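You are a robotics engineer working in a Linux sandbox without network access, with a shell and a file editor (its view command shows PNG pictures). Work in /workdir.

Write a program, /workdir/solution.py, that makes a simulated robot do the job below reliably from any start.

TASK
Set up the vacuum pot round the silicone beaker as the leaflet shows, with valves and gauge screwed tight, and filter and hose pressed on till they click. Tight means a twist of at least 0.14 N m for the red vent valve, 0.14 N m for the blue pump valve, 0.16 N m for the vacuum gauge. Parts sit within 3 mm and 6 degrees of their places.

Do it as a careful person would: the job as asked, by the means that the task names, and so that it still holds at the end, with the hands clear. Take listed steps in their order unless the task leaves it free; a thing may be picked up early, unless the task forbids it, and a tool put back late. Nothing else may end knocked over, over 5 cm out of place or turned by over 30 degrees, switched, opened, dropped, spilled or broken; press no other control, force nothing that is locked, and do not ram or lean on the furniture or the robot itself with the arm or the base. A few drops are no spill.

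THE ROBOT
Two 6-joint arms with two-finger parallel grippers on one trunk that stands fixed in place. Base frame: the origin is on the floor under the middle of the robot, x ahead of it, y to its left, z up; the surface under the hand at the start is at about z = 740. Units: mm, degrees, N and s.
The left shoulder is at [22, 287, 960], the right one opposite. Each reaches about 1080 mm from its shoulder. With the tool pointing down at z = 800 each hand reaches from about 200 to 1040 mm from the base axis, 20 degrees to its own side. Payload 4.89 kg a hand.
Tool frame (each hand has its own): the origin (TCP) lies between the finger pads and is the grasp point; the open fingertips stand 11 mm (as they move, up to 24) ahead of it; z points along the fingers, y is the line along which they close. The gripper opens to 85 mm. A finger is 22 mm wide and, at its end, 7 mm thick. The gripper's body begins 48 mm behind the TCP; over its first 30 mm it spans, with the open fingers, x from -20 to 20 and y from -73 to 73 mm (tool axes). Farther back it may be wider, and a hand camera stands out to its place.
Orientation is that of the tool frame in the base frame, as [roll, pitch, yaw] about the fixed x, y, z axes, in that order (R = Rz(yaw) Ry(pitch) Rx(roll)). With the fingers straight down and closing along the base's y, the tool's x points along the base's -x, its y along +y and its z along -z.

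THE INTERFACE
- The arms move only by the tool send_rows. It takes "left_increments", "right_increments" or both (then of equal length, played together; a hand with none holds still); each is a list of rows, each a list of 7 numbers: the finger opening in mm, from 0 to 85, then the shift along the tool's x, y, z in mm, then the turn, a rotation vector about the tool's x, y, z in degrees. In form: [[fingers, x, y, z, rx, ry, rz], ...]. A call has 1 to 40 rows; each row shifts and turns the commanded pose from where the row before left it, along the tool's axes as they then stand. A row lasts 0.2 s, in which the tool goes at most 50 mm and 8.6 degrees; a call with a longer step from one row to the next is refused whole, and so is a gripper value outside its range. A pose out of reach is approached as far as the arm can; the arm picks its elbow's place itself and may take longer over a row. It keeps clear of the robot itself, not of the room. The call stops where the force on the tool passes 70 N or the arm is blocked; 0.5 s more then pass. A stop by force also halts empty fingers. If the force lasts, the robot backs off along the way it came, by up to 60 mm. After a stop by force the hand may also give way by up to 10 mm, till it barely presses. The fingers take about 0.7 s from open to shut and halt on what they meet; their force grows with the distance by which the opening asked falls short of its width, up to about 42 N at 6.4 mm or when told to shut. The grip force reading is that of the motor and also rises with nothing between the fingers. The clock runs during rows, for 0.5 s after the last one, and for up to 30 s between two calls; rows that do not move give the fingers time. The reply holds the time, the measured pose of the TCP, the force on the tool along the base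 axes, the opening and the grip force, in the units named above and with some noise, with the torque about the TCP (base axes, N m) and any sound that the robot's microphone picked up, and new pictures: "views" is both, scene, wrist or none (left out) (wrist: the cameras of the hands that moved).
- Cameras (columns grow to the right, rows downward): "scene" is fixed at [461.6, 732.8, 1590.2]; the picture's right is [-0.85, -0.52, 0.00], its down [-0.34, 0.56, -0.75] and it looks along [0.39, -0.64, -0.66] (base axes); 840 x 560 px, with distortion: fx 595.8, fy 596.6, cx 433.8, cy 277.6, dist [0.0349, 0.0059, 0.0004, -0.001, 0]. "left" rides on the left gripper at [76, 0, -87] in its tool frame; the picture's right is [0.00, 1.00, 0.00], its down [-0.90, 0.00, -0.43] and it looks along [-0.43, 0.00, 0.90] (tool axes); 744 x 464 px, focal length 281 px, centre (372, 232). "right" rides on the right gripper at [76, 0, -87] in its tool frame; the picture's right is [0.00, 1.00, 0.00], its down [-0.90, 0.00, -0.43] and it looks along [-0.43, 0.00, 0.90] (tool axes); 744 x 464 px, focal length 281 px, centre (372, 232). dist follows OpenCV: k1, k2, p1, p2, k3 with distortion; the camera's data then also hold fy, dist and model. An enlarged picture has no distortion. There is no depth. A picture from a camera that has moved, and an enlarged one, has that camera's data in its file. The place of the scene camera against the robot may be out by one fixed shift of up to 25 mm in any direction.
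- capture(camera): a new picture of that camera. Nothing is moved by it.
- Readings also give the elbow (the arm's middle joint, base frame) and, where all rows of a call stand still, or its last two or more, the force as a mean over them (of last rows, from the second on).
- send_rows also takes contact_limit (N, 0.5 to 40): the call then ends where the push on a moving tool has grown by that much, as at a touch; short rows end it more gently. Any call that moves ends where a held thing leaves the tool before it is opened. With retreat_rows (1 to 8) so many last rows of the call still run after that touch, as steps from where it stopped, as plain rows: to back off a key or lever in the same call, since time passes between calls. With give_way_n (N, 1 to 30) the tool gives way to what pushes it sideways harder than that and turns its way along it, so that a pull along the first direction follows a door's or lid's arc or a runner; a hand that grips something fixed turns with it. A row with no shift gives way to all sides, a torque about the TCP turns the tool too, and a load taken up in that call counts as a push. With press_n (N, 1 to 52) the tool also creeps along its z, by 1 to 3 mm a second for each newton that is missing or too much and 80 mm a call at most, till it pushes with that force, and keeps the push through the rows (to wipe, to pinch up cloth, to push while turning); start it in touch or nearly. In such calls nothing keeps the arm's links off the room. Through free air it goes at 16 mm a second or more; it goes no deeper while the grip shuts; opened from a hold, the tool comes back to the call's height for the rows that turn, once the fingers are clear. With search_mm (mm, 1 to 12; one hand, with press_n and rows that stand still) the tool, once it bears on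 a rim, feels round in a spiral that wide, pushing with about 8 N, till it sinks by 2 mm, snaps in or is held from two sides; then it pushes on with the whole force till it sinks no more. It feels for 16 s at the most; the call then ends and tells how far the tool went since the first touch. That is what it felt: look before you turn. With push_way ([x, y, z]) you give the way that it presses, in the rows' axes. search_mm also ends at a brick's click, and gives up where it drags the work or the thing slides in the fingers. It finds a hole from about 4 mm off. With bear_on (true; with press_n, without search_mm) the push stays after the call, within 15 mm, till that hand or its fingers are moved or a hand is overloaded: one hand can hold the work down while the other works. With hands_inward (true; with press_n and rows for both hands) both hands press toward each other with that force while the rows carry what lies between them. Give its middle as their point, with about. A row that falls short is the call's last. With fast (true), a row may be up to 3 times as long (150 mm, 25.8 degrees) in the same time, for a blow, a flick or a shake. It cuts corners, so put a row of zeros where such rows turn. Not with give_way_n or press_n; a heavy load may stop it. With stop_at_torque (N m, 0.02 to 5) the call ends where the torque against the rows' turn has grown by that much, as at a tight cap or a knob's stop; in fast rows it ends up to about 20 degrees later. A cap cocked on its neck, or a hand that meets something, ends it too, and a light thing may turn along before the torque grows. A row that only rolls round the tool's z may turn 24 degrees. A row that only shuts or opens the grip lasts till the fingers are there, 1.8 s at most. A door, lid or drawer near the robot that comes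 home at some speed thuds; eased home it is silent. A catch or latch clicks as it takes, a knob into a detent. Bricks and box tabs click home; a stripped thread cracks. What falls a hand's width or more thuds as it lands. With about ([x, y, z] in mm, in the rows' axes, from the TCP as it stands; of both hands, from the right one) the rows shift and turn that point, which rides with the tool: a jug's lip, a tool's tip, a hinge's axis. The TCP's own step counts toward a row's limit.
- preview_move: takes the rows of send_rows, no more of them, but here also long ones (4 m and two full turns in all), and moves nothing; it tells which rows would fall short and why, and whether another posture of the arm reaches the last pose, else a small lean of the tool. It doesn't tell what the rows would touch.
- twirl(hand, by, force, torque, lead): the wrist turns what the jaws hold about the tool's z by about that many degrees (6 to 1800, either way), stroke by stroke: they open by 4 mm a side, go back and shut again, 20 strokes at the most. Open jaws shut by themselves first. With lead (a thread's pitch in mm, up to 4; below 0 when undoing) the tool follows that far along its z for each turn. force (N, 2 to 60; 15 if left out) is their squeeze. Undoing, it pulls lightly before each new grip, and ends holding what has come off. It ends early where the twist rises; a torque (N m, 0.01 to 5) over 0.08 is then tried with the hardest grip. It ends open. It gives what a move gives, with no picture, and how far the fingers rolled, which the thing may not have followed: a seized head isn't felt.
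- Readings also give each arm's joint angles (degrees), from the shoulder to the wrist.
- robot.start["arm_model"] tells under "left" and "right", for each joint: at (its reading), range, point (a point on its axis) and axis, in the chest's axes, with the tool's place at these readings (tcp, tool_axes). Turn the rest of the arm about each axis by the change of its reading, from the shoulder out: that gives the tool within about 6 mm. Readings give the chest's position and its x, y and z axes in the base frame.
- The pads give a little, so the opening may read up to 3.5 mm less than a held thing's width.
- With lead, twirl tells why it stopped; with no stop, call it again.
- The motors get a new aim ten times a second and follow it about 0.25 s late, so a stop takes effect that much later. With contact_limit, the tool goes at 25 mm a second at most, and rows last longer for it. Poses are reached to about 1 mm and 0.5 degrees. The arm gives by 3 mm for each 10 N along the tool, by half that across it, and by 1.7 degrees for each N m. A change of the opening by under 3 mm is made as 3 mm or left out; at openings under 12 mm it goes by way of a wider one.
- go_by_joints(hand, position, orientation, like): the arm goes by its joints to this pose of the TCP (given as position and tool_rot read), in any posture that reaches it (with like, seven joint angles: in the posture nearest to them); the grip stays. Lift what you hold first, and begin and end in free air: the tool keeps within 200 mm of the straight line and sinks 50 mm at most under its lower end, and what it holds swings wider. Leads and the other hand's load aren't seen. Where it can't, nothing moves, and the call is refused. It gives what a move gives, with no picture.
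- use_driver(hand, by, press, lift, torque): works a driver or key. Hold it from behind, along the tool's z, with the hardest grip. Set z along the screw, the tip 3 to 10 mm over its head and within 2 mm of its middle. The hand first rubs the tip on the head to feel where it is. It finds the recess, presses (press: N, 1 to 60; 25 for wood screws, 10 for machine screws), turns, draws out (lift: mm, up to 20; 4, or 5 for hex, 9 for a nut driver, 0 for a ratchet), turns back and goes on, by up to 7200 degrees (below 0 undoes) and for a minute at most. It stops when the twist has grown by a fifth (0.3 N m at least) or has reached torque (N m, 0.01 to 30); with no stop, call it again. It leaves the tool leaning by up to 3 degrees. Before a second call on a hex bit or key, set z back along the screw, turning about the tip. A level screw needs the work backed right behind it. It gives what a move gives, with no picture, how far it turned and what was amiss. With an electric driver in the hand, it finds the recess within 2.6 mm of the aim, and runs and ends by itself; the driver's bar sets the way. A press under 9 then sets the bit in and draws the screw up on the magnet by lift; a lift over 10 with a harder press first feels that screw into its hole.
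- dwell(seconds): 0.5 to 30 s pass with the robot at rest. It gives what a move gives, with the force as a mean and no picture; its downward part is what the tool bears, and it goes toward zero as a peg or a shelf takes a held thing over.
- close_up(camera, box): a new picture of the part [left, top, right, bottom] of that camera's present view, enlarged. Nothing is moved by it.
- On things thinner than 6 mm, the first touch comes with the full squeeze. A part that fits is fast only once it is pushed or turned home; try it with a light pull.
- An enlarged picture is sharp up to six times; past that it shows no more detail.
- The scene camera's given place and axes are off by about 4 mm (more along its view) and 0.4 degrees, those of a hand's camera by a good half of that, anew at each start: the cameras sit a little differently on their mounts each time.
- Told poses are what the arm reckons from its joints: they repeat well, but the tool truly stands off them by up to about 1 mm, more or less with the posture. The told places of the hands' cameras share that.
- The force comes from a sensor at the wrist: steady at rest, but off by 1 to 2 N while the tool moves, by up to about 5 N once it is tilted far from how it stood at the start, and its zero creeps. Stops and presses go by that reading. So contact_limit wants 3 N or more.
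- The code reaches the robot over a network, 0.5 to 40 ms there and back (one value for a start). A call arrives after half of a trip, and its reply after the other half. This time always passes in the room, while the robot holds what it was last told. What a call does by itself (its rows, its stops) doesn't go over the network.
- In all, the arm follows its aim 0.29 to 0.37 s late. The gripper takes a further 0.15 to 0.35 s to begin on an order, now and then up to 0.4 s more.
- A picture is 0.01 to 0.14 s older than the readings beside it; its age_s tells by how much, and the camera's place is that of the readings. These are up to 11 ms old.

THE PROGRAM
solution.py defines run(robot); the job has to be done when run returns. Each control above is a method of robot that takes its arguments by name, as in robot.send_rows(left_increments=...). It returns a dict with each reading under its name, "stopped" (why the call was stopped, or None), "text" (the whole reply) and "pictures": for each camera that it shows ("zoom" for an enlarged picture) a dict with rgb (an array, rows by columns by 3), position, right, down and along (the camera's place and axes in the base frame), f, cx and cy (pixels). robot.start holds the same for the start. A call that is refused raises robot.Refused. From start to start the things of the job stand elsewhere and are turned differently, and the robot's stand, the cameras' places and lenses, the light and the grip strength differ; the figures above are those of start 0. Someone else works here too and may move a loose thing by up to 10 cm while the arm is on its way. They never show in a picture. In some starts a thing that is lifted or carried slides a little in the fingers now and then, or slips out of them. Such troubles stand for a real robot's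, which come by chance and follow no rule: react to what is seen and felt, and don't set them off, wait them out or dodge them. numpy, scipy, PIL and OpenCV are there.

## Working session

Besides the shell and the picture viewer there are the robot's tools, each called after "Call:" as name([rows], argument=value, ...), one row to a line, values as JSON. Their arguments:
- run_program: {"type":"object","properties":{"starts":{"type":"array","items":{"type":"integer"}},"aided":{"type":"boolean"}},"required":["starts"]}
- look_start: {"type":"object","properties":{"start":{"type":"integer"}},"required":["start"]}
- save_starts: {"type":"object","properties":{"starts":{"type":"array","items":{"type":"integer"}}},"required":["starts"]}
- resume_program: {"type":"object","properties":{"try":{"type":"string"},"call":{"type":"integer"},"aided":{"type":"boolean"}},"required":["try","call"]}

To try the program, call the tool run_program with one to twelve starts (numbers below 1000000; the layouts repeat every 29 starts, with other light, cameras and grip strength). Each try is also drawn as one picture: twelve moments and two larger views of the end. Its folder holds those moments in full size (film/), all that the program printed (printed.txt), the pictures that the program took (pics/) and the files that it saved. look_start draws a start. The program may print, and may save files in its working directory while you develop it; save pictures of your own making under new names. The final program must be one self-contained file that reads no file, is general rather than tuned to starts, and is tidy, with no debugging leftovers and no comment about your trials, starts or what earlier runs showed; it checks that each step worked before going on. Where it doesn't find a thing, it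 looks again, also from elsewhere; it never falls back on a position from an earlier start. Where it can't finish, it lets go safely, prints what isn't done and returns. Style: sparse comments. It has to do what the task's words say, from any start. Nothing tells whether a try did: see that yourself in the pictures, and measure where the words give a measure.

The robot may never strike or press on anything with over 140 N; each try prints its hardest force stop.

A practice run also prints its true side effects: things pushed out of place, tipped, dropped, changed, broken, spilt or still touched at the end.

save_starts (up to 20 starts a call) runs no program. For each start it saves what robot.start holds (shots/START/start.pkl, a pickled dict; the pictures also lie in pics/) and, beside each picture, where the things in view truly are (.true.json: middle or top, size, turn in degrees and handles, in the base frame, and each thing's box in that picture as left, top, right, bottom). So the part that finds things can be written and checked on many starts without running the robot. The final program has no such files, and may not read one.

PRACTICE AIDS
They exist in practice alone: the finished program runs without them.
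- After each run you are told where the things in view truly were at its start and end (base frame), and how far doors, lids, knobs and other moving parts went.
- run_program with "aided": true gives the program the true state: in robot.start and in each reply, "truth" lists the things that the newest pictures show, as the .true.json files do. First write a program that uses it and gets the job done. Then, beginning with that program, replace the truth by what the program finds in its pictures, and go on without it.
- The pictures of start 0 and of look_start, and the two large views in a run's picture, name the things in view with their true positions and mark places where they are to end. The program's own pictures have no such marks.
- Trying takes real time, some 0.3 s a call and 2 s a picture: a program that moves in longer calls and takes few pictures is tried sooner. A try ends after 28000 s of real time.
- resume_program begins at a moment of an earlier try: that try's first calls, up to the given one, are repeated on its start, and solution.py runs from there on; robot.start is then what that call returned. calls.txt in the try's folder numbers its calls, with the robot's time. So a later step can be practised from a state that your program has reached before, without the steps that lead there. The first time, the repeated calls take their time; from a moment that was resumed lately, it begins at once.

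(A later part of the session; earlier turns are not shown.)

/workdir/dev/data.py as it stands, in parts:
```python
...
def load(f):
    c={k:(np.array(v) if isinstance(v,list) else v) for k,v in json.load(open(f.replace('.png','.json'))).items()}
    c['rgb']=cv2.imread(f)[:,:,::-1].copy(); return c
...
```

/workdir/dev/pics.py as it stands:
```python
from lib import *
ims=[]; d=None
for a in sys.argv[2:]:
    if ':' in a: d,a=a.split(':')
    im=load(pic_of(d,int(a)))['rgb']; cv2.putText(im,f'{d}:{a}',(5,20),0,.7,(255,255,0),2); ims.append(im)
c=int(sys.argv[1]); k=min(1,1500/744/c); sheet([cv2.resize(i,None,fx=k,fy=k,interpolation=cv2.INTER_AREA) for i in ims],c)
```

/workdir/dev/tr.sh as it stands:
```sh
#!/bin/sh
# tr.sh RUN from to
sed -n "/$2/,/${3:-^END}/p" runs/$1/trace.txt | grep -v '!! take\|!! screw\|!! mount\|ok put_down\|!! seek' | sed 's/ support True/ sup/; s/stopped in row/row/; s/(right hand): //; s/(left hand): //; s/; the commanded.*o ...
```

Call:
run_program(starts=[128,129,130,131,132,133,134,135,136,137,138,139], aided=true)

```text
start 128: the program ran to its end; ended at 1530 s after 656 calls; force stops 0; side effects: none; picture: runs/046_start128/film.png
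truly, at the start (base frame, mm): vacuum pot middle [807.0, 85.0, 929.0], turned 91.0 degrees; silicone beaker middle [661.0, -118.0, 918.0], turned 179.0 degrees; rubber gasket middle [940.0, 320.0, 887.0], turned -90.0 degrees; acrylic lid middle [696.0, 366.0, 899.0], turned -60.0 degrees; red vent valve middle [635.0, -211.0, 891.0], turned -160.0 degrees; blue pump valve middle [661.0, 21.0, 891.0], turned 121.0 degrees; vacuum gauge middle [755.0, -156.0, 897.0], turned -170.0 degrees; air filter middle [927.0, -163.0, 887.0], turned 70.0 degrees; blue hose coupler middle [962.0, -83.0, 888.0], turned 97.0 degrees
truly, at the end (base frame, mm): vacuum pot middle [807.0, 85.0, 929.0], turned 91.0 degrees; silicone beaker middle [807.0, 87.0, 926.0], turned 180.0 degrees; rubber gasket middle [808.0, 85.0, 982.0], turned -90.0 degrees; acrylic lid middle [808.0, 88.0, 1005.0], turned -90.0 degrees; red vent valve middle [808.0, 148.0, 1029.0], turned -175.0 degrees; blue pump valve middle [807.0, 28.0, 1029.0], turned -173.0 degrees; vacuum gauge middle [808.0, 88.0, 1038.0], turned -159.0 degrees; air filter middle [808.0, 148.0, 1059.0], turned 42.0 degrees; blue hose coupler middle [798.0, -216.0, 890.0], turned 82.0 degrees
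blue valve: the blue valve has moved
filter: the filter now lies where it is easier to take
coupler: the coupler now lies where it is easier to take
coupler: the coupler has moved
coupler: the coupler has moved
coupler: the coupler has moved
coupler: the coupler has moved
coupler: the coupler has moved
coupler: something is in the fingers' way
coupler: the coupler now lies where it is easier to take
coupler: the coupler has moved
coupler: the coupler has moved
coupler: the coupler now lies where it is easier to take
coupler: the coupler now lies where it is easier to take
Stopped, as the coupler now lies where it is easier to take. Not done: coupler.

start 129: the program ran to its end; ended at 900 s after 422 calls; force stops 0; side effects: none; picture: runs/046_start129/film.png
truly, at the start (base frame, mm): vacuum pot middle [724.0, 61.0, 929.0], turned -89.0 degrees; silicone beaker middle [630.0, -121.0, 918.0], turned -165.0 degrees; rubber gasket middle [876.0, 363.0, 887.0], turned -83.0 degrees; acrylic lid middle [649.0, 302.0, 899.0], turned 87.0 degrees; red vent valve middle [724.0, -183.0, 891.0], turned -43.0 degrees; blue pump valve middle [568.0, 148.0, 891.0], turned 22.0 degrees; vacuum gauge middle [923.0, -190.0, 897.0], turned 137.0 degrees; air filter middle [559.0, -186.0, 887.0], turned -20.0 degrees; blue hose coupler middle [618.0, -199.0, 888.0], turned -21.0 degrees
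truly, at the end (base frame, mm): vacuum pot middle [724.0, 61.0, 929.0], turned -89.0 degrees; silicone beaker middle [724.0, 62.0, 926.0], turned -165.0 degrees; rubber gasket middle [724.0, 62.0, 982.0], turned -83.0 degrees; acrylic lid middle [723.0, 63.0, 1005.0], turned -90.0 degrees; red vent valve middle [723.0, 123.0, 1029.0], turned -99.0 degrees; blue pump valve middle [723.0, 3.0, 1029.0], turned 82.0 degrees; air filter middle [723.0, 123.0, 1059.0], turned -165.0 degrees; blue hose coupler middle [614.0, -183.0, 889.0], turned -26.0 degrees
coupler: the coupler has met something on its way down
coupler: the coupler doesn't show as it should in the fingers
coupler: the coupler doesn't show as it should in the fingers
coupler: the coupler doesn't show as it should in the fingers
coupler: the coupler doesn't show as it should in the fingers
coupler: the coupler doesn't show as it should in the fingers
coupler: the coupler doesn't show as it should in the fingers
Stopped, as the coupler doesn't show as it should in the fingers. Not done: coupler.

start 130: the program ran to its end; ended at 988 s after 446 calls; force stops 0; side effects: none; picture: runs/046_start130/film.png
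truly, at the start (base frame, mm): vacuum pot middle [725.0, 80.0, 929.0], turned -90.0 degrees; silicone beaker middle [709.0, -118.0, 918.0], turned -6.0 degrees; rubber gasket middle [890.0, 320.0, 887.0], turned -90.0 degrees; acrylic lid middle [663.0, 351.0, 899.0], turned 1.0 degrees; red vent valve middle [557.0, -168.0, 891.0], turned 120.0 degrees; blue pump valve middle [555.0, -220.0, 891.0], turned -36.0 degrees; vacuum gauge middle [899.0, -93.0, 897.0], turned 164.0 degrees; air filter middle [709.0, -194.0, 887.0], turned -113.0 degrees; blue hose coupler middle [597.0, 4.0, 887.0], turned -41.0 degrees; gauge block middle [805.0, -120.0, 885.0], turned -90.0 degrees; blue vacuum hose middle [857.0, 32.0, 889.0]
truly, at the end (base frame, mm): vacuum pot middle [725.0, 80.0, 929.0], turned -90.0 degrees; silicone beaker middle [726.0, 79.0, 926.0], turned -6.0 degrees; rubber gasket middle [726.0, 80.0, 982.0], turned -90.0 degrees; acrylic lid middle [725.0, 78.0, 1005.0], turned -90.0 degrees; red vent valve middle [725.0, 138.0, 1029.0], turned -174.0 degrees; blue pump valve middle [725.0, 18.0, 1029.0], turned 68.0 degrees; vacuum gauge middle [725.0, 78.0, 1038.0], turned 169.0 degrees; air filter middle [725.0, 138.0, 1059.0], turned 164.0 degrees; blue hose coupler middle [730.0, 16.0, 1059.0], turned -121.0 degrees
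coupler: the coupler now lies where it is easier to take

start 131: the program ran to its end; ended at 928 s after 407 calls; force stops 0; side effects: none; picture: runs/046_start131/film.png
truly, at the start (base frame, mm): vacuum pot middle [745.0, 75.0, 929.0], turned -93.0 degrees; silicone beaker middle [692.0, -157.0, 918.0], turned -142.0 degrees; rubber gasket middle [890.0, 320.0, 887.0], turned -90.0 degrees; acrylic lid middle [656.0, 339.0, 899.0], turned -37.0 degrees; red vent valve middle [606.0, 158.0, 891.0], turned 6.0 degrees; blue pump valve middle [607.0, 29.0, 891.0], turned 74.0 degrees; vacuum gauge middle [894.0, -180.0, 897.0], turned 115.0 degrees; air filter middle [581.0, -156.0, 887.0], turned -95.0 degrees; blue hose coupler middle [959.0, -44.0, 887.0], turned -40.0 degrees; gauge block middle [805.0, -120.0, 885.0], turned -90.0 degrees
truly, at the end (base frame, mm): vacuum pot middle [745.0, 75.0, 929.0], turned -93.0 degrees; silicone beaker middle [746.0, 76.0, 926.0], turned -142.0 degrees; rubber gasket middle [744.0, 74.0, 982.0], turned -91.0 degrees; acrylic lid middle [742.0, 76.0, 1005.0], turned -94.0 degrees; red vent valve middle [746.0, 136.0, 1029.0], turned 69.0 degrees; blue pump valve middle [739.0, 16.0, 1029.0], turned -170.0 degrees; vacuum gauge middle [742.0, 76.0, 1038.0], turned 123.0 degrees; air filter middle [746.0, 136.0, 1059.0], turned 164.0 degrees; blue hose coupler middle [742.0, 20.0, 1059.0], turned -40.0 degrees
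coupler: the coupler now lies where it is easier to take

start 132: the program ran to its end; ended at 917 s after 409 calls; force stops 0; side effects: none; picture: runs/046_start132/film.png
truly, at the start (base frame, mm): vacuum pot middle [718.0, 181.0, 929.0], turned -93.0 degrees; silicone beaker middle [639.0, 9.0, 918.0], turned 10.0 degrees; rubber gasket middle [936.0, 389.0, 887.0], turned -89.0 degrees; acrylic lid middle [715.0, 424.0, 899.0], turned 98.0 degrees; red vent valve middle [713.0, 4.0, 891.0], turned 80.0 degrees; blue pump valve middle [758.0, -71.0, 891.0], turned -128.0 degrees; vacuum gauge middle [863.0, 81.0, 897.0], turned -139.0 degrees; air filter middle [758.0, -152.0, 887.0], turned 124.0 degrees; blue hose coupler middle [690.0, -137.0, 887.0], turned 102.0 degrees
truly, at the end (base frame, mm): vacuum pot middle [718.0, 181.0, 929.0], turned -93.0 degrees; silicone beaker middle [719.0, 181.0, 926.0], turned 9.0 degrees; rubber gasket middle [718.0, 181.0, 982.0], turned -90.0 degrees; acrylic lid middle [717.0, 182.0, 1005.0], turned -91.0 degrees; red vent valve middle [719.0, 242.0, 1029.0], turned -177.0 degrees; blue pump valve middle [716.0, 122.0, 1029.0], turned -160.0 degrees; vacuum gauge middle [717.0, 182.0, 1038.0], turned -126.0 degrees; air filter middle [719.0, 242.0, 1059.0], turned 178.0 degrees; blue hose coupler middle [721.0, 123.0, 1059.0], turned -82.0 degrees

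start 133: the program ran to its end; ended at 1228 s after 559 calls; force stops 0; side effects: none; picture: runs/046_start133/film.png
truly, at the start (base frame, mm): vacuum pot middle [736.0, 67.0, 929.0], turned -95.0 degrees; silicone beaker middle [598.0, -140.0, 918.0], turned -132.0 degrees; rubber gasket middle [889.0, 336.0, 887.0], turned -90.0 degrees; acrylic lid middle [648.0, 367.0, 899.0], turned -154.0 degrees; red vent valve middle [797.0, -236.0, 891.0], turned -59.0 degrees; blue pump valve middle [599.0, 120.0, 891.0], turned -143.0 degrees; vacuum gauge middle [881.0, -204.0, 897.0], turned -104.0 degrees; air filter middle [680.0, -121.0, 887.0], turned -45.0 degrees; blue hose coupler middle [873.0, -79.0, 888.0], turned 9.0 degrees; gauge block middle [805.0, -120.0, 885.0], turned -89.0 degrees
truly, at the end (base frame, mm): vacuum pot middle [736.0, 67.0, 929.0], turned -95.0 degrees; silicone beaker middle [736.0, 67.0, 926.0], turned -133.0 degrees; rubber gasket middle [735.0, 68.0, 982.0], turned -92.0 degrees; acrylic lid middle [734.0, 70.0, 1005.0], turned -97.0 degrees; red vent valve middle [742.0, 129.0, 1029.0], turned -99.0 degrees; blue pump valve middle [726.0, 10.0, 1029.0], turned 177.0 degrees; vacuum gauge middle [734.0, 70.0, 1038.0], turned -95.0 degrees; air filter middle [742.0, 129.0, 1059.0], turned 163.0 degrees; blue hose coupler middle [978.0, 141.0, 890.0], turned 142.0 degrees
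blue valve: the blue valve now lies where it is easier to take
blue valve: the blue valve has moved
coupler: the coupler now lies where it is easier to take
coupler: the coupler hasn't clicked
coupler: the coupler has come off
coupler: no clear way for the left arm
coupler: no way to take the coupler
coupler: no way to take the coupler
coupler: no way to take the coupler
Stopped, as no way to take the coupler. Not done: coupler.

start 134: the program ran to its end; ended at 673 s after 389 calls; force stops 0; side effects: vp valve on the floor; picture: runs/046_start134/film.png
truly, at the start (base frame, mm): vacuum pot middle [737.0, 23.0, 929.0], turned -97.0 degrees; silicone beaker middle [804.0, -270.0, 918.0], turned -75.0 degrees; rubber gasket middle [890.0, 270.0, 887.0], turned -90.0 degrees; acrylic lid middle [645.0, 313.0, 899.0], turned 36.0 degrees; red vent valve middle [605.0, 92.0, 891.0], turned -88.0 degrees; blue pump valve middle [574.0, -265.0, 891.0], turned 176.0 degrees; vacuum gauge middle [711.0, -165.0, 897.0], turned -87.0 degrees; air filter middle [653.0, -219.0, 887.0], turned 115.0 degrees; blue hose coupler middle [582.0, -86.0, 888.0], turned -20.0 degrees
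truly, at the end (base frame, mm): vacuum pot middle [737.0, 23.0, 929.0], turned -97.0 degrees; silicone beaker middle [736.0, 24.0, 926.0], turned -75.0 degrees; rubber gasket middle [737.0, 23.0, 982.0], turned -90.0 degrees; acrylic lid middle [736.0, 24.0, 1005.0], turned -98.0 degrees; red vent valve middle [745.0, 84.0, 1029.0], turned 163.0 degrees; blue pump valve middle [997.0, 29.0, 14.0], turned 71.0 degrees; vacuum gauge middle [711.0, -165.0, 897.0], turned -87.0 degrees; air filter middle [653.0, -219.0, 887.0], turned 115.0 degrees; blue hose coupler middle [582.0, -86.0, 888.0], turned -20.0 degrees
blue valve: the right arm stopped: stopped in row 25 (right hand): the held thing left the tool; the commanded pose is now the measured one
blue valve: the grip on the blue valve has the wrong width
blue valve: the grip on the blue valve has the wrong width
blue valve: the blue valve is gone from its place
blue valve: the grip on the blue valve has the wrong width
blue valve: the grip on the blue valve has the wrong width
blue valve: the grip on the blue valve has the wrong width
Stopped, as the grip on the blue valve has the wrong width. Not done: blue valve, gauge, filter, coupler.

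start 135: the program ran to its end; ended at 986 s after 478 calls; force stops 0; side effects: none; picture: runs/046_start135/film.png
truly, at the start (base frame, mm): vacuum pot middle [705.0, 84.0, 929.0], turned -93.0 degrees; silicone beaker middle [649.0, -98.0, 918.0], turned -41.0 degrees; rubber gasket middle [890.0, 320.0, 887.0], turned -90.0 degrees; acrylic lid middle [652.0, 404.0, 899.0], turned -35.0 degrees; red vent valve middle [795.0, -210.0, 891.0], turned 105.0 degrees; blue pump valve middle [739.0, -130.0, 891.0], turned 97.0 degrees; vacuum gauge middle [595.0, -200.0, 897.0], turned 124.0 degrees; air filter middle [666.0, -193.0, 887.0], turned 7.0 degrees; blue hose coupler middle [909.0, -174.0, 886.0], turned -61.0 degrees
truly, at the end (base frame, mm): vacuum pot middle [705.0, 84.0, 929.0], turned -93.0 degrees; silicone beaker middle [705.0, 84.0, 926.0], turned -40.0 degrees; rubber gasket middle [705.0, 86.0, 982.0], turned -92.0 degrees; acrylic lid middle [704.0, 87.0, 1005.0], turned -93.0 degrees; red vent valve middle [707.0, 147.0, 1029.0], turned -177.0 degrees; blue pump valve middle [700.0, 27.0, 1029.0], turned -176.0 degrees; vacuum gauge middle [704.0, 87.0, 1038.0], turned 136.0 degrees; air filter middle [707.0, 147.0, 1059.0], turned 179.0 degrees; blue hose coupler middle [761.0, -121.0, 896.0], turned -4.0 degrees
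coupler: the coupler now lies where it is easier to take
coupler: the coupler has moved
coupler: the coupler doesn't show as it should in the fingers
coupler: the coupler doesn't show as it should in the fingers
coupler: the coupler doesn't show as it should in the fingers
coupler: the coupler doesn't show as it should in the fingers
coupler: the coupler doesn't show as it should in the fingers
coupler: the coupler doesn't show as it should in the fingers
Stopped, as the coupler doesn't show as it should in the fingers. Not done: coupler.

start 136: the program ran to its end; ended at 1160 s after 521 calls; force stops 0; side effects: none; picture: runs/046_start136/film.png
truly, at the start (base frame, mm): vacuum pot middle [783.0, 33.0, 929.0], turned -87.0 degrees; silicone beaker middle [630.0, 100.0, 918.0], turned 32.0 degrees; rubber gasket middle [936.0, 279.0, 887.0], turned -92.0 degrees; acrylic lid middle [683.0, 295.0, 899.0], turned 171.0 degrees; red vent valve middle [777.0, -177.0, 891.0], turned -137.0 degrees; blue pump valve middle [688.0, -210.0, 891.0], turned 73.0 degrees; vacuum gauge middle [862.0, -222.0, 897.0], turned 98.0 degrees; air filter middle [931.0, -215.0, 887.0], turned 3.0 degrees; blue hose coupler middle [714.0, -143.0, 887.0], turned 135.0 degrees; gauge block middle [855.0, -170.0, 885.0], turned -90.0 degrees; long mould wall middle [806.0, -430.0, 777.0], turned 0.0 degrees; notched mould wall middle [806.0, -480.0, 777.0], turned 0.0 degrees; bark pattern middle [666.0, -540.0, 749.0], turned -84.0 degrees
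truly, at the end (base frame, mm): vacuum pot middle [783.0, 33.0, 929.0], turned -87.0 degrees; silicone beaker middle [783.0, 33.0, 926.0], turned 32.0 degrees; rubber gasket middle [781.0, 33.0, 982.0], turned -89.0 degrees; acrylic lid middle [780.0, 33.0, 1005.0], turned -83.0 degrees; red vent valve middle [772.0, 93.0, 1029.0], turned -99.0 degrees; blue pump valve middle [788.0, -26.0, 1029.0], turned -155.0 degrees; vacuum gauge middle [780.0, 33.0, 1038.0], turned 105.0 degrees; air filter middle [772.0, 93.0, 1059.0], turned 175.0 degrees; blue hose coupler middle [793.0, -26.0, 1059.0], turned -85.0 degrees
red valve: the red valve doesn't go on
filter: the filter now lies where it is easier to take
coupler: the coupler now lies where it is easier to take
coupler: the coupler now lies where it is easier to take
coupler: the coupler has moved

start 137: the program ran to its end; ended at 1019 s after 452 calls; force stops 0; side effects: none; picture: runs/046_start137/film.png
truly, at the start (base frame, mm): vacuum pot middle [775.0, 30.0, 929.0], turned -90.0 degrees; silicone beaker middle [634.0, -18.0, 918.0], turned -86.0 degrees; rubber gasket middle [927.0, 286.0, 887.0], turned -90.0 degrees; acrylic lid middle [718.0, 272.0, 899.0], turned -176.0 degrees; red vent valve middle [791.0, -218.0, 891.0], turned -83.0 degrees; blue pump valve middle [634.0, 58.0, 891.0], turned 27.0 degrees; vacuum gauge middle [640.0, -92.0, 897.0], turned 174.0 degrees; air filter middle [718.0, -202.0, 887.0], turned -4.0 degrees; blue hose coupler middle [935.0, -69.0, 887.0], turned -102.0 degrees; gauge block middle [855.0, -170.0, 885.0], turned -90.0 degrees
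truly, at the end (base frame, mm): vacuum pot middle [775.0, 30.0, 929.0], turned -90.0 degrees; silicone beaker middle [774.0, 29.0, 926.0], turned -87.0 degrees; rubber gasket middle [774.0, 29.0, 982.0], turned -89.0 degrees; acrylic lid middle [773.0, 28.0, 1005.0], turned -92.0 degrees; red vent valve middle [775.0, 88.0, 1029.0], turned -179.0 degrees; blue pump valve middle [770.0, -32.0, 1029.0], turned -73.0 degrees; vacuum gauge middle [773.0, 28.0, 1038.0], turned 180.0 degrees; air filter middle [775.0, 88.0, 1059.0], turned -179.0 degrees; blue hose coupler middle [775.0, -29.0, 1059.0], turned -57.0 degrees
red valve: the right arm stopped: stopped in row 4 (right hand): the held thing left the tool; the commanded pose is now the measured one
coupler: the coupler now lies where it is easier to take

start 138: the program ran to its end; ended at 998 s after 407 calls; force stops 0; side effects: none; picture: runs/046_start138/film.png
truly, at the start (base frame, mm): vacuum pot middle [715.0, 24.0, 929.0], turned -90.0 degrees; silicone beaker middle [790.0, -291.0, 918.0], turned -19.0 degrees; rubber gasket middle [890.0, 270.0, 887.0], turned -90.0 degrees; acrylic lid middle [667.0, 413.0, 899.0], turned -9.0 degrees; red vent valve middle [576.0, -51.0, 891.0], turned 177.0 degrees; blue pump valve middle [669.0, -172.0, 891.0], turned -35.0 degrees; vacuum gauge middle [743.0, -172.0, 897.0], turned -108.0 degrees; air filter middle [839.0, -54.0, 887.0], turned -128.0 degrees; blue hose coupler middle [598.0, -186.0, 887.0], turned 19.0 degrees
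truly, at the end (base frame, mm): vacuum pot middle [715.0, 24.0, 929.0], turned -90.0 degrees; silicone beaker middle [714.0, 24.0, 926.0], turned -18.0 degrees; rubber gasket middle [715.0, 24.0, 982.0], turned -90.0 degrees; acrylic lid middle [715.0, 23.0, 1005.0], turned -91.0 degrees; red vent valve middle [717.0, 83.0, 1029.0], turned -124.0 degrees; blue pump valve middle [714.0, -37.0, 1029.0], turned -177.0 degrees; vacuum gauge middle [715.0, 23.0, 1038.0], turned -98.0 degrees; air filter middle [837.0, -57.0, 887.0], turned -127.0 degrees; blue hose coupler middle [591.0, -178.0, 887.0], turned -157.0 degrees
red valve: no clear way for the left arm
red valve: the red valve now lies where it is easier to take
blue valve: the blue valve now lies where it is easier to take
filter: no way to take the filter
filter: no way to take the filter
filter: no way to take the filter
filter: no way to take the filter
filter: no way to take the filter
filter: no way to take the filter
filter: no way to take the filter
Stopped, as no way to take the filter. Not done: filter, coupler.

start 139: the program ran to its end; ended at 917 s after 430 calls; force stops 0; side effects: none; picture: runs/046_start139/film.png
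truly, at the start (base frame, mm): vacuum pot middle [759.0, 58.0, 929.0], turned -89.0 degrees; silicone beaker middle [613.0, 115.0, 918.0], turned 36.0 degrees; rubber gasket middle [890.0, 320.0, 887.0], turned -90.0 degrees; acrylic lid middle [661.0, 366.0, 899.0], turned -116.0 degrees; red vent valve middle [598.0, 14.0, 891.0], turned -32.0 degrees; blue pump valve middle [626.0, -65.0, 891.0], turned 119.0 degrees; vacuum gauge middle [978.0, -141.0, 897.0], turned 64.0 degrees; air filter middle [588.0, -200.0, 887.0], turned -90.0 degrees; blue hose coupler middle [675.0, -186.0, 889.0], turned 137.0 degrees
truly, at the end (base frame, mm): vacuum pot middle [759.0, 58.0, 929.0], turned -89.0 degrees; silicone beaker middle [760.0, 57.0, 926.0], turned 36.0 degrees; rubber gasket middle [759.0, 58.0, 982.0], turned -90.0 degrees; acrylic lid middle [758.0, 59.0, 1005.0], turned -88.0 degrees; red vent valve middle [757.0, 119.0, 1029.0], turned -57.0 degrees; blue pump valve middle [760.0, -1.0, 1029.0], turned -173.0 degrees; vacuum gauge middle [758.0, 59.0, 1038.0], turned 80.0 degrees; air filter middle [757.0, 119.0, 1059.0], turned -169.0 degrees; blue hose coupler middle [762.0, -6.0, 1059.0], turned -161.0 degrees
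red valve: the red valve has moved
red valve: the red valve now lies where it is easier to take
red valve: the red valve has moved
```

```bash
cd /workdir; dev/tr.sh 046_start128 "DONE filter" "zzzz" | head -70; echo; dev/tr.sh 046_start129 "DONE filter" "zzzz" | head -34
```

```text
[503 1042] DONE filter cpu 137
[503 1042] PLAN coupler SHUNT [ 747.5 -142.2 886.6] right 11.8 w 18.7 32 pick lean 45 tw -171 lo place lean 45 tw -126 lo yaw -36
[508 1084] locate 0.79 0.83 by [ 1.2 -2.1 0.3] coupler [962.1 -79.6 886.9] yaw 6 tilt 89.5 TRUE [962, -85] 877.0 y103 t90
[512 1092] took 0.79 shown 0.79 [-0. 0. -0.] 0.1 w 19.3 coupler [961.5 -80. 886.8] yaw 5 tilt 89.0 TRUE [962, -86] 907.0 y-109 t89 F [ 1.1 -1.7 -2.3]
[515 1097] held 0.50 [-0.3 -0.1 -0.2] 0.1 coupler [ 761.1 -127. 916.6] yaw 53 tilt 89.0 TRUE [765, -131] 906.0 y-44 t89
 [ -58.5 -166.6 -154.5]
[522 1109] !! put_on the coupler now lies where it is easier to take
[526 1116] ok review None
[526 1116] PLAN coupler SHUNT [ 724.6 -142. 886.7] right 10.8 w 35.3 51.3 pick lean 30 tw -115 lo place lean 30 tw 110 lo yaw 110
[539 1153] !! locate the coupler has moved
[539 1153] !! put_on the coupler has moved
[539 1153] PLAN coupler SHUNT [ 724.8 -153.5 886.7] right 13.9 w 35.3 51.3 pick lean 30 tw -108 hi place lean 30 tw -108 hi yaw 72
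[544 1195] !! locate the coupler has moved
[544 1195] !! put_on the coupler has moved
[544 1195] PLAN coupler SHUNT [ 699. -163.2 886.9] right 24.3 w 18.7 32 pick lean 45 tw -166 lo place lean 45 tw -121 lo yaw -31
[549 1231] !! locate the coupler has moved
[549 1231] !! put_on the coupler has moved
[549 1231] PLAN coupler SHUNT [ 693.1 -157.5 886.8] right 23.9 w 18.7 32 pick lean 45 tw -148 lo place lean 45 tw -148 lo yaw -58
[554 1264] !! locate the coupler has moved
[554 1264] !! put_on the coupler has moved
[554 1264] PLAN coupler SHUNT [ 721.5 -159.3 886.9] right 10.6 w 18.7 32 pick lean 15 tw -130 hi place lean 15 tw -40 hi yaw 50
[563 1302] !! locate the coupler has moved
[563 1302] !! put_on the coupler has moved
[563 1302] PLAN coupler right 3.3 w 18.7 34 pick lean 30 tw -120 hi place lean 30 tw -135 hi yaw 45
[572 1308] locate 0.38 0.40 0.24 0.32 0.28 0.37 0.37 0.40 0.33 0.35 0.32 0.25 0.22 0.27 0.42 0.41 0.40 by [-3. -1.9 -0. ] coupler [886.5 -51.9 877.4] yaw 58 TRUE [887, -1
[573 1315] > right ['row 18 touch'] F [ 0.3 -1. 0.6] w 35.3
[574 1316] !! reach something is in the fingers' way
[574 1316] !! put_on something is in the fingers' way
[578 1320] ok review None
[578 1320] PLAN coupler SHUNT [ 755.9 -195.6 886.7] right 9.7 w 18.7 32 pick lean 45 tw 180 lo place lean 45 tw -90 lo yaw -0
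[581 1334] locate 0.83 0.68 by [-0.8 -1. 1.1] coupler [ 886.7 -144.4 887.8] yaw -0 tilt 90.2 TRUE [888, -150] 877.0 y95 t90
[585 1341] took 0.76 shown 0.83 [-0.2 -0.1 0.3] 2.3 w 18.8 coupler [ 885.9 -144. 887.8] yaw -1 tilt 90.1 TRUE [888, -150] 904.0 y-109 t87 F [ 0.6 -1.4 -2.2]
[588 1348] held 0.49 [-0. 0.1 0. ] 0.2 coupler [ 758.7 -176.3 916.8] yaw 89 tilt 89.5 TRUE [764, -175] 900.0 y-13 t86
 [ -49.8 -219.8 -149.4]
[595 1362] !! put_on the coupler now lies where it is easier to take
[599 1369] ok review None
[599 1369] PLAN coupler SHUNT [ 714.4 -195.3 886.9] right 11.9 w 18.7 32 pick lean 45 tw -176 lo place lean 45 tw -131 lo yaw -41
[611 1405] !! locate the coupler has moved
[611 1405] !! put_on the coupler has moved
[611 1405] PLAN coupler right 3.8 w 18.7 32 pick lean 45 tw -76 hi place lean 45 tw -147 lo yaw 120
[616 1418] !! locate the coupler has moved
[616 1418] !! put_on the coupler has moved
[616 1418] PLAN coupler SHUNT [ 715.7 -196.4 886.7] right 10.1 w 18.7 32 pick lean 45 tw -171 lo place lean 45 tw -126 lo yaw -36
[619 1455] locate 0.69 0.84 by [-0.2 -1.6 1.3] coupler [ 859.7 -173.8 887.9] yaw 10 tilt 90.1 TRUE [862, -179] 875.0 y-83 t90
[620 1459] reached [0.3 1.3 0.7]
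[623 1462] took 0.75 shown 0.75 [0. 0. 0.] 0.1 w 18.8 coupler [ 858.5 -173. 887.9] yaw 9 tilt 90.3 TRUE [861, -179] 906.0 y-81 t90 F [ 1. -2.5 -1.6]
[626 1467] held 0.59 [-0.2 -0.1 -0.2] 0.1 coupler [ 728.5 -180.3 916.8] yaw 54 tilt 89.3 TRUE [734, -182] 906.0 y163 t89
 [ -89.9 -220.4 -153. ]
[633 1479] !! put_on the coupler now lies where it is easier to take
[637 1486] ok review None
[637 1486] PLAN coupler SHUNT [ 732.2 -200.7 886.9] right 8.8 w 18.7 32 pick lean 45 tw -154 lo place lean 45 tw -109 lo yaw -19
[640 1498] locate 0.84 0.84 by [-0.7 -0.4 1.1] coupler [ 861.8 -187.4 887.9] yaw 25 tilt 90.1 TRUE [865, -192] 875.0 y-68 t90
[644 1506] took 0.67 shown 0.67 [0.1 0. 0. ] 0.2 w 18.8 coupler [ 860.4 -188.3 887.8] yaw 25 tilt 90.2 TRUE [865, -192] 905.0 y-66 t90 F [ 1.2 -1.4 -2.8]
[647 1510] held 0.61 [-0.3 -0.3 -0.2] 0.2 coupler [ 739.5 -183.7 917. ] yaw 71 tilt 89.8 TRUE [746, -184] 904.0 y-22 t90
 [ -73.2 -224.1 -153.3]
[654 1523] !! put_on the coupler now lies where it is easier to take
[656 1530] END cpu 1043

[372 822] DONE filter cpu 125
[372 822] PLAN coupler right 4.7 w 18.7 32 pick lean 15 tw 71 lo place lean 75 tw -124 hi yaw 149
[379 829] locate 0.43 0.43 0.39 0.30 0.45 0.19 0.19 0.26 0.31 0.33 0.35 by [-0.5 -2. 0.1] coupler [ 630.5 -183.5 886.9] yaw 70 tilt 90.5 TRUE [618, -199] 876.0 y-21 t90
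[383 843] took 0.47 shown 0.47 [-0.1 -0.1 0. ] 0.0 w 18.7 coupler [ 629.4 -186.1 887. ] yaw 72 tilt 90.6 TRUE [620, -199] 907.0 y-23 t91 F [-0.2 -1.1 0.8]
[386 852] held 0.37 [ 3.6 -0.4 -1. ] 0.5 SLID coupler [ 721.7 2.9 1115.6] yaw 150 tilt 0.5 TRUE [714, 1] 1094.0 y-99 t170
[386 852] sup 0.76 0.78 by [ 1.2 0.1 -1.3] seat [ 723.3 2.8 1041. ] blue valve [ 723.3 2.8 1001.3] yaw -1 TRUE [723, 3] 1002.0 y82 t0
[388 856] > right ['row 8 touch'] F [1.4 1.8 2.5] w 18.7
[388 856] !! put_on the coupler has met something on its way down
[392 865] !! see_held the coupler doesn't show as it should in the fingers
[392 865] !! put_down the coupler doesn't show as it should in the fingers
[396 869] !! see_held the coupler doesn't show as it should in the fingers
[396 869] !! put_down the coupler doesn't show as it should in the fingers
[400 873] !! see_held the coupler doesn't show as it should in the fingers
[400 873] !! put_down the coupler doesn't show as it should in the fingers
[404 877] !! see_held the coupler doesn't show as it should in the fingers
[404 877] !! put_down the coupler doesn't show as it should in the fingers
[408 880] !! see_held the coupler doesn't show as it should in the fingers
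[408 880] !! put_down the coupler doesn't show as it should in the fingers
[412 884] !! see_held the coupler doesn't show as it should in the fingers
[412 884] !! put_down the coupler doesn't show as it should in the fingers
[416 888] !! see_held the coupler doesn't show as it should in the fingers
[416 888] !! put_down the coupler doesn't show as it should in the fingers
[422 900] END cpu 133
```

```bash
cd /workdir; dev/tr.sh 046_start133 "DONE filter" "zzzz" | head -44; echo; dev/tr.sh 046_start135 "DONE filter" "zzzz" | head -34
```

```text
[395 899] DONE filter cpu 132
[395 899] PLAN coupler SHUNT [ 827.7 -191.2 886.2] right 9.9 w 35.3 51.3 pick lean 15 tw -168 lo place lean 15 tw 147 lo yaw 147
[398 934] locate 0.69 0.70 by [2.4 1.4 0.1] coupler [879.6 -77.4 886.3] yaw -81 tilt 89.9 TRUE [873, -79] 877.0 y9 t90
[402 942] took 0.68 shown 0.70 [ 0. 0.1 -0. ] 0.1 w 36.0 coupler [879.9 -77. 886.3] yaw -81 tilt 89.9 TRUE [874, -78] 907.0 y9 t90 F [ 0. 1.4 -0.6]
[405 947] held 0.87 [ 0.1 0.1 -1.2] 0.2 coupler [ 818. -204.9 916.1] yaw -123 tilt 89.8 TRUE [812, -201] 907.0 y23 t90
 [ 99.6 -200.4 -156.2]
[412 959] !! put_on the coupler now lies where it is easier to take
[415 963] ok review None
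[415 963] PLAN coupler right 1.7 w 18.7 32 pick lean 45 tw -112 lo place lean 45 tw -100 hi yaw -7
[426 975] locate 0.52 0.50 0.40 0.39 0.42 0.28 0.33 0.30 0.40 0.36 0.36 0.42 0.36 0.37 0.33 0.27 0.32 0.21 0.23 0.30 0.32 0.33 0.37 by [1. 2.9 2.8] coupler [ 824.7 -195.2
[430 987] took 0.56 shown 0.55 [ 0. -0. -0.] 0.0 w 18.8 coupler [ 824.8 -195.6 888.9] yaw -108 tilt 90.6 TRUE [819, -195] 907.0 y-120 t101 F [ 1. 2.4 -0.6]
[434 1004] held 0.56 [0.8 0.3 0.6] 0.0 coupler [ 727.6 9.5 1112. ] yaw -7 tilt 0.3 TRUE [733, 7] 1111.0 y-93 t11
[434 1004] sup 0.65 0.30 by [-0.2 0.1 1.1] seat [ 727.7 9. 1043.8] blue valve [ 727.7 9. 1004.1] yaw -0 TRUE [728, 9] 1002.0 y178 t0
[438 1009] held 0.54 [0.8 0.4 0.6] 0.1 coupler [ 727.8 9.1 1066.8] yaw -7 tilt 0.2 TRUE [733, 6] 1066.0 y-93 t11
[438 1009] sup 0.55 0.30 by [-0.2 0.1 -0.5] seat [ 727.6 9.1 1043.3] blue valve [ 727.6 9.1 1003.6] yaw -1 TRUE [728, 9] 1002.0 y178 t0
 [-7.1 0.5 12.2] [ 0.2 0.6 12.6] [-0.1 -2.2 12.8] [ 0.1 1.5 12.2] [ 2.4 -0.9 12.8] [-2. -0. 12.8] [ 1.4 -2.4 12.7] [-1.8 -1.9 12.7] [ 0.3 -4.6 12.8] [ 2. 1.5 12.4] [-1.7 1.6 12.4] [ 0.1 3.7 10.1] [ 1.1 -4.7 12.6] [-2.9 -4.8 12.8] [ 1.7 4. 10.4] [-1.8 3.9 10.5] [-0.9 -7.9 10.9] [0.1 5.1 3.1]
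[478 1084] pushed False [-0.1 4.9 2.3] F [ 2.9 7.3 25.5]
[481 1090] STROKE coupler right 1 lean 0 tw -0 hi
[484 1100] sup 0.75 0.57 by [ 0.1 -0.3 -0.4] seat [ 727.7 8.9 1042.8] blue valve [ 727.7 8.9 1003.1] yaw -0 TRUE [727, 9] 1002.0 y178 t0
[486 1108] > right ['row 26 touch'] F [-1.4 0.7 3.9] w 0.0
[491 1115] sup 0.71 0.51 by [-0.4 0.1 0.1] seat [ 727.3 9. 1042.9] blue valve [ 727.3 9. 1003.2] yaw -0 TRUE [728, 9] 1002.0 y178 t0
[491 1115] inspect 0.71 0.51 0.40 0.39 off [0.4 1.9 3. ] coupler [ 727.8 10.8 1046. ] yaw -1 TRUE [734, 14] 1043.0 y-65 t14
[491 1115] !! press the coupler hasn't clicked
[491 1115] STROKE coupler left 1 lean 0 tw -0 hi
[496 1132] sup 0.73 0.53 by [ 0.9 -1.6 -1.3] seat [ 728.2 7.3 1041.6] blue valve [ 728.2 7.3 1001.9] yaw -1 TRUE [728, 9] 1002.0 y178 t0
[499 1142] !! press the coupler has come off
[520 1151] ok seek None
[520 1151] PLAN coupler left 2.3 w 18.7 34 pick lean 15 tw -157 hi place lean 15 tw 173 hi yaw -7
[528 1173] locate 0.55 0.54 0.10 0.16 0.16 0.19 0.20 0.20 by [1.5 1.3 0.1] coupler [ 731.8 13.8 1041.7] yaw 20 TRUE [734, 13] 1043.0 y-65 t9
[532 1182] took 0.63 shown 0.65 [-0.5 0.1 -0.4] 0.0 w 18.8 coupler [ 728.5 10.5 1041.8] yaw 30 TRUE [732, 15] 1073.0 y-60 t8 F [-0.2 -0.1 0.2]
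[532 1182] !! put_on no clear way for the left arm
[536 1186] held 0.65 [-0.1 -0.2 -0.1] 0.1 coupler [ 728.6 10. 1072. ] yaw 30 tilt 0.2 TRUE [732, 13] 1074.0 y-60 t8
 [0.6 3.2 4.7]
[541 1195] > left ['heard: thud'] F [0.1 0. 0.2] w 34.0
[549 1210] ok review None
[549 1210] !! bring no way to take the coupler
[549 1210] !! put_on no way to take the coupler
[554 1220] ok review None
[554 1220] !! bring no way to take the coupler
[554 1220] !! put_on no way to take the coupler
[557 1223] ok review None
[557 1223] !! bring no way to take the coupler
[557 1223] !! put_on no way to take the coupler
[559 1228] END cpu 218

[379 818] DONE filter cpu 129
[379 818] PLAN coupler SHUNT [ 705. -184.9 885.6] right 8.7 w 18.7 32 pick lean 45 tw -152 lo place lean 45 tw -107 lo yaw -17
[382 835] locate 0.72 0.73 by [3. 2.1 0.2] coupler [ 909.9 -168. 885.7] yaw 28 tilt 90.1 TRUE [909, -174] 875.0 y-61 t90
[386 842] took 0.56 shown 0.53 [-0.1 -0.1 -0.1] 0.0 w 18.8 coupler [ 910.5 -168.2 885.8] yaw 24 tilt 90.2 TRUE [910, -174] 905.0 y-61 t90 F [-0.3 0.8 -1.3]
[389 848] held 0.59 [-0.1 -0. -0.1] 0.0 coupler [ 709.3 -168. 916.3] yaw 74 tilt 90.4 TRUE [713, -173] 905.0 y-10 t90
 [ 6.2 -213.4 -155.9]
[396 860] !! put_on the coupler now lies where it is easier to take
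[409 866] ok review None
[409 866] PLAN coupler right 9.9 w 18.7 34 pick lean 15 tw 107 hi place lean 15 tw 131 hi yaw -49
[430 886] !! locate the coupler has moved
[430 886] !! put_on the coupler has moved
[430 886] PLAN coupler SHUNT [ 696.4 -133.3 885.5] right 10.5 w 18.7 32 pick lean 45 tw -176 lo place lean 45 tw -131 lo yaw -41
[441 932] locate 0.36 0.36 0.24 0.31 0.29 0.26 0.35 0.25 0.26 0.25 0.30 0.25 0.25 0.25 0.24 0.23 0.26 0.22 0.24 0.24 0.20 0.23 0.22 by [0.3 1.3 0.9] coupler [ 753.7 -115.
[445 944] took 0.22 shown 0.18 [-0. -0. -0.] 0.0 w 18.4 coupler [ 753.7 -115.9 886.4] yaw 3 tilt 89.9 TRUE [760, -121] 907.0 y4 t146 F [ 0.3 0.7 -1.2]
[448 948] !! see_held the coupler doesn't show as it should in the fingers
[448 948] !! put_down the coupler doesn't show as it should in the fingers
[448 948] !! put_on the coupler doesn't show as it should in the fingers
[452 954] !! see_held the coupler doesn't show as it should in the fingers
[452 954] !! put_down the coupler doesn't show as it should in the fingers
[456 957] !! see_held the coupler doesn't show as it should in the fingers
[456 957] !! put_down the coupler doesn't show as it should in the fingers
[460 961] !! see_held the coupler doesn't show as it should in the fingers
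[460 961] !! put_down the coupler doesn't show as it should in the fingers
[464 965] !! see_held the coupler doesn't show as it should in the fingers
[464 965] !! put_down the coupler doesn't show as it should in the fingers
[468 969] !! see_held the coupler doesn't show as it should in the fingers
[468 969] !! put_down the coupler doesn't show as it should in the fingers
[472 973] !! see_held the coupler doesn't show as it should in the fingers
[472 973] !! put_down the coupler doesn't show as it should in the fingers
[478 986] END cpu 368
```

```bash
cd /workdir; export OMP_NUM_THREADS=1; python -c "
import pickle
for r,a,b in (('046_start128',503,600),('046_start129',370,390),('046_start133',395,440),('046_start135',390,450)):
  print([v['call'] for v in pickle.load(open('runs/'+r+'/views.pkl','rb')) if a<v['call']<b])"; grep coupler runs/046_start129/trace.txt | head -2; rm -f v/a.png; python dev/pics.py 3 046_start128:508 525 526 046_start129:375 376 382 046_start133:405 415 418 046_start135:389 399 433
```

```text
[508, 511, 515, 525, 526, 529, 530, 531, 532, 533, 534, 535, 536, 537, 538, 539, 542, 543, 544, 547, 548, 549, 552, 553, 554, 557, 558, 559, 560, 561, 562, 563, 566, 567, 568, 569, 570, 571, 572, 577, 578, 581, 584, 588, 598, 599]
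[375, 376, 377, 378, 379, 382, 386]
[398, 401, 405, 415, 418, 419, 420, 421, 422, 423, 424, 425, 426, 429, 434, 438]
[399, 400, 401, 402, 403, 404, 405, 406, 407, 408, 409, 412, 413, 414, 415, 416, 417, 418, 419, 420, 421, 422, 423, 424, 425, 426, 427, 428, 429, 430, 433, 434, 435, 436, 437, 438, 439, 440, 441, 444, 448]
[53 56]   0.60 coupler [ 630.6 -181.4  887.8] yaw 71 tilt 90.2 TRUE [618.0, -199.0] 876.0 y-21.0 t90
[372 822] PLAN coupler  right 4.7 w 18.7 32 pick lean 15 tw 71 lo place lean 75 tw -124 hi yaw 149
```

View /workdir/v/a.png

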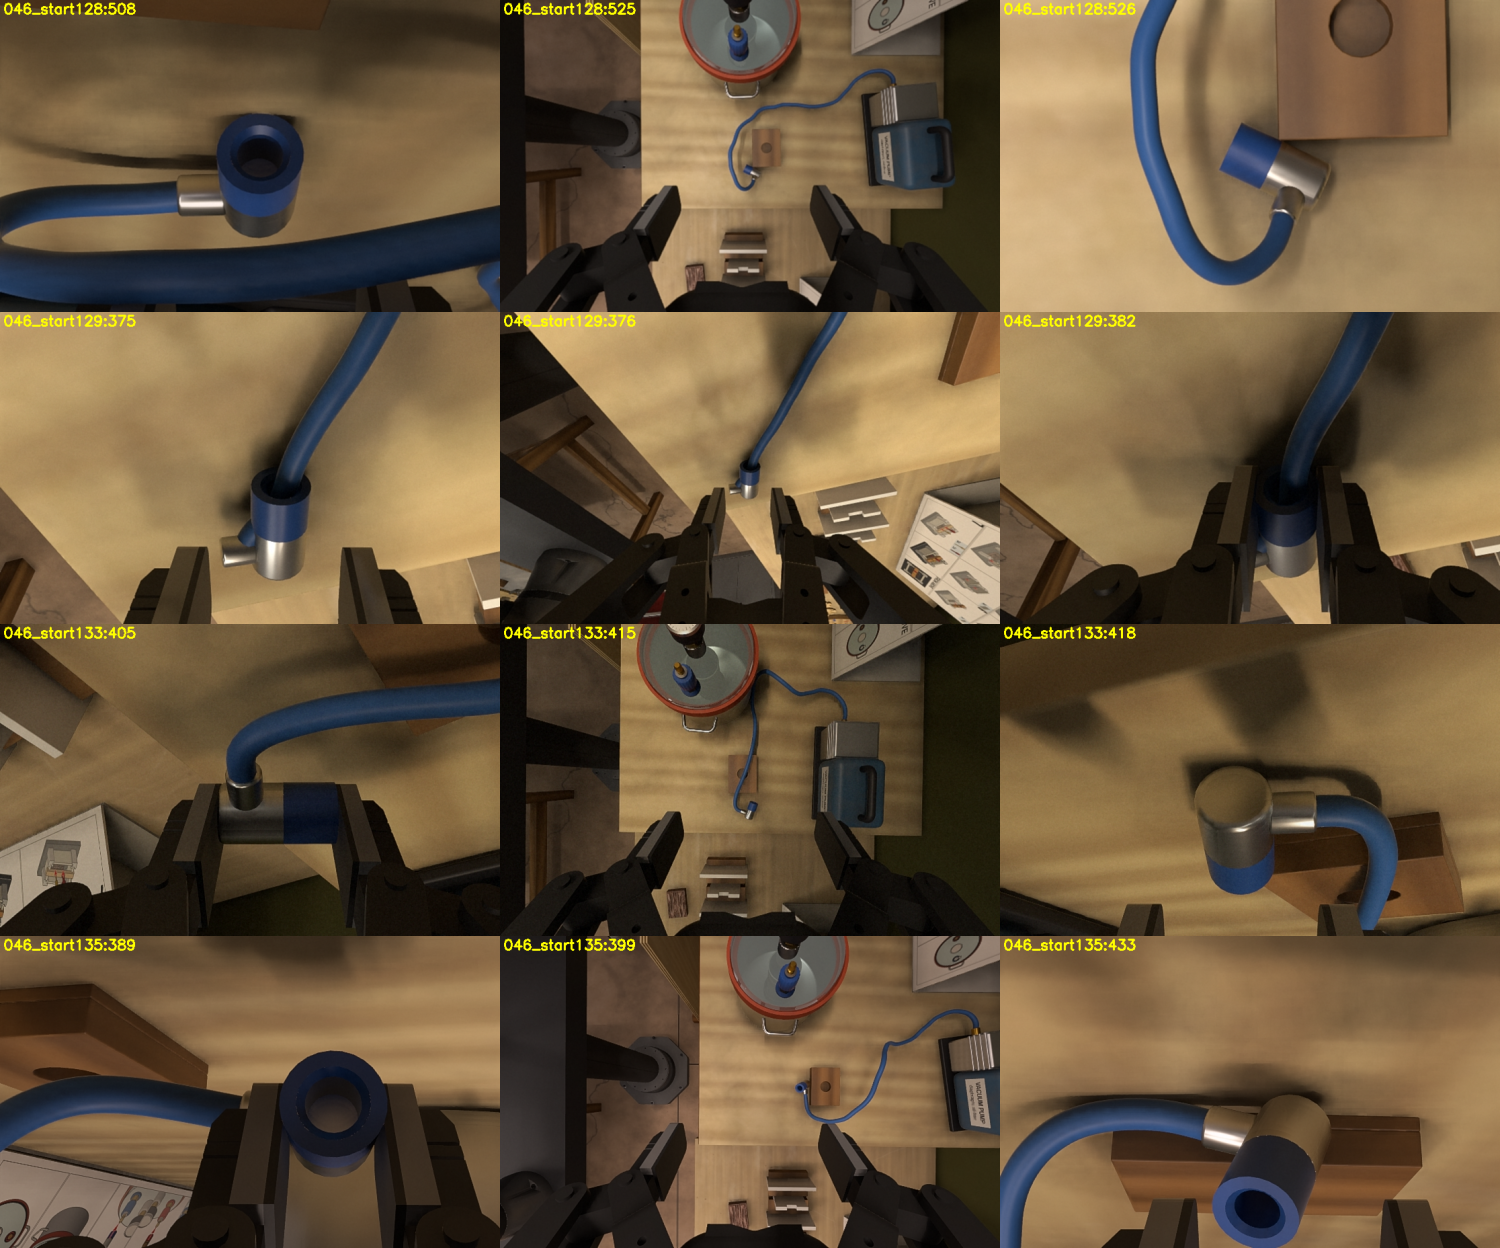

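```bash
cd /workdir; export OMP_NUM_THREADS=1; dev/tr.sh 046_start134 "DONE red" "zzzz" | head -8; grep -A12 "^table" runs/046_start138/trace.txt | cut -c1-150; grep -n "PLAN\|!!" runs/046_start138/trace.txt | cut -c1-150; ls runs/046_start138/scene*; rm -f v/a.png;  python -c "
import pickle
for r,a,b in (('046_start138',370,600),('046_start129',0,56),('046_start134',200,260)):
  print([v['call'] for v in pickle.load(open('runs/'+r+'/views.pkl','rb')) if a<v['call']<b])"; cat dev/t_map.py
```

```text
[216 429] DONE red valve cpu 94
[216 429] PLAN blue valve right 1.0 w 26.8 42 pick lean 45 tw -4 hi place lean 45 tw -180 lo yaw 0
[221 440] locate 0.84 0.84 by [-1.2 -0.6 -0.3] blue valve [ 572.6 -264.8 890.7] yaw -4 tilt 89.6 TRUE [574, -265] 878.0 y176 t90
[225 448] took 0.86 shown 0.86 [ 0. -0. -0.] 0.1 w 26.8 blue valve [ 573. -265.2 890.8] yaw -3 tilt 89.8 TRUE [574, -265] 908.0 y60 t90 F [3.9 0.2 0.9]
[226 454] > right ['row 25 the held thing left the tool] F [ 0.9 -0.8 -0.6] w 0.0
[226 454] !! put_on the right arm stopped: row 25 the held thing left the tool; the commanded pose is now the measured one
[227 458] > right ['heard: thud, thud, thud'] F [ 1.9 -1.9 0.6] w 85.2
[271 480] ok seek None
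11:[49 57] PLAN beaker  right 0.7 w 55 72 pick lean 0 tw 150 hi place lean 0 tw 150 hi yaw 0
22:[72 116] PLAN gasket  left 0.7 w 18 36 pick lean 0 tw 105 hi place lean 0 tw 105 hi yaw 0
34:[99 176] PLAN lid  left 0.9 w 31.4 50 pick lean 0 tw 36 hi place lean 0 tw -46 hi yaw -91
45:[123 225] PLAN red valve SHUNT [601.3 -67.  891.3] left 7.1 w 54.0 70.0 pick lean 45 tw -93 hi place lean 45 tw 177 hi yaw -99
48:[130 259]   !! put_down no clear way for the left arm
49:[130 259]   !! put_on no clear way for the left arm
53:[141 303] PLAN red valve SHUNT [601.3 -67.  891.4] right 7.2 w 54.0 70.0 pick lean 45 tw -93 lo place lean 45 tw 177 lo yaw 92
59:[160 366]   !! put_on the red valve now lies where it is easier to take
60:[160 366] PLAN red valve  right 1.1 w 26.8 42 pick lean 45 tw -93 hi place lean 45 tw -180 lo yaw 0
79:[228 554] PLAN blue valve SHUNT [595.2 -67.4 891.3] right 7.7 w 54.0 70.0 pick lean 30 tw -35 lo place lean 30 tw -170 lo yaw -85
85:[245 610]   !! put_on the blue valve now lies where it is easier to take
86:[245 610] PLAN blue valve  right 1.1 w 26.8 42 pick lean 45 tw -80 lo place lean 45 tw 165 hi yaw -15
105:[318 792] PLAN gauge  right 0.7 w 46.6 62 pick lean 0 tw 60 hi place lean 0 tw 60 hi yaw 0
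124:[387 973]   !! bring no way to take the filter
125:[387 973]   !! put_on no way to take the filter
127:[390 978]   !! bring no way to take the filter
128:[390 978]   !! put_on no way to take the filter
130:[393 981]   !! bring no way to take the filter
131:[393 981]   !! put_on no way to take the filter
133:[396 984]   !! bring no way to take the filter
134:[396 984]   !! put_on no way to take the filter
136:[399 987]   !! bring no way to take the filter
137:[399 987]   !! put_on no way to take the filter
139:[402 990]   !! bring no way to take the filter
140:[402 990]   !! put_on no way to take the filter
142:[405 993]   !! bring no way to take the filter
143:[405 993]   !! put_on no way to take the filter
144:[405 993]   !! mount no way to take the filter
runs/046_start138/scene.pkl
runs/046_start138/scene123.pkl
runs/046_start138/scene141.pkl
runs/046_start138/scene160.pkl
runs/046_start138/scene228.pkl
runs/046_start138/scene245.pkl
runs/046_start138/scene318.pkl
runs/046_start138/scene387.pkl
runs/046_start138/scene390.pkl
runs/046_start138/scene393.pkl
runs/046_start138/scene396.pkl
runs/046_start138/scene399.pkl
runs/046_start138/scene402.pkl
runs/046_start138/scene405.pkl
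runs/046_start138/scene49.pkl
runs/046_start138/scene72.pkl
runs/046_start138/scene99.pkl
[390, 393, 396, 399, 402, 405]
[5, 6, 7, 8, 9, 10, 11, 12, 13, 14, 15, 16, 17, 18, 19, 20, 21, 22, 25, 26, 27, 28, 29, 30, 31, 32, 33, 34, 35, 40, 41, 42, 43, 44, 45, 46, 47, 48, 51, 52, 53]
[221, 224, 229, 230, 231, 232, 233, 234, 235, 236, 237, 238, 241, 242, 243, 244, 245, 246, 247, 248, 249, 250, 253, 254, 255, 256, 257, 258, 259]
from lib import *
d,call,name=sys.argv[1:4]
class R: start=pickle.load(open(run_dir(d)+'/start.pkl','rb'))
S=Scene(); S.__dict__.update(pickle.load(open(run_dir(d)+'/scene%s.pkl'%call,'rb')))
if len(sys.argv)>4: S.note_clutter([view_of(d,int(sys.argv[4]))],300)
arms=[Arm(R,'left'),Arm(R,'right')]; P=Planner(S,arms); T=S.poses[name]; c=middle_of(name,T); k=4
px=lambda p:(int(400-k*(p[1]-c[1])),int(400-k*(p[0]-c[0])))
im=np.zeros((800,800,3),'u1')
for g in GRID[S.busy]: cv2.circle(im,px(g),3,(90,90,90),-1)
for g in S.low: cv2.circle(im,px(g),3,(0,200,255),-1)
for g in S.spheres(): cv2.circle(im,px(g),int(k*g[3]),(255,100,0),1)
ps=P.picks(name,T)
for p in ps[:14]: t=resting(T)@p.grasp.tool; print(p.arm.name,'%.1f'%p.cost,p.grasp.hold,'lean %.0f tw %.0f'%(angle_between(t[:3,2],-Z),azimuth(-t[:3,2])),'clutter %.1f'%P.clutter_cost(t,p.grasp.hold.opening))
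p=P.bring(name); t=resting(T)@p.grasp.tool; print(p.cost,p.final,p.grasp.hold,'lean %.0f tw %.0f'%(angle_between(t[:3,2],-Z),azimuth(-t[:3,2])))
for s in (1,-1):
  for b in corners(hand_boxes(p.grasp.hold.opening)[:2]): cv2.polylines(im,[cv2.convexHull(np.int32([px(q) for q in apply(t,b*[1,s,1])]))],True,(0,255,0))
cv2.imwrite('v/a.png',im)
```

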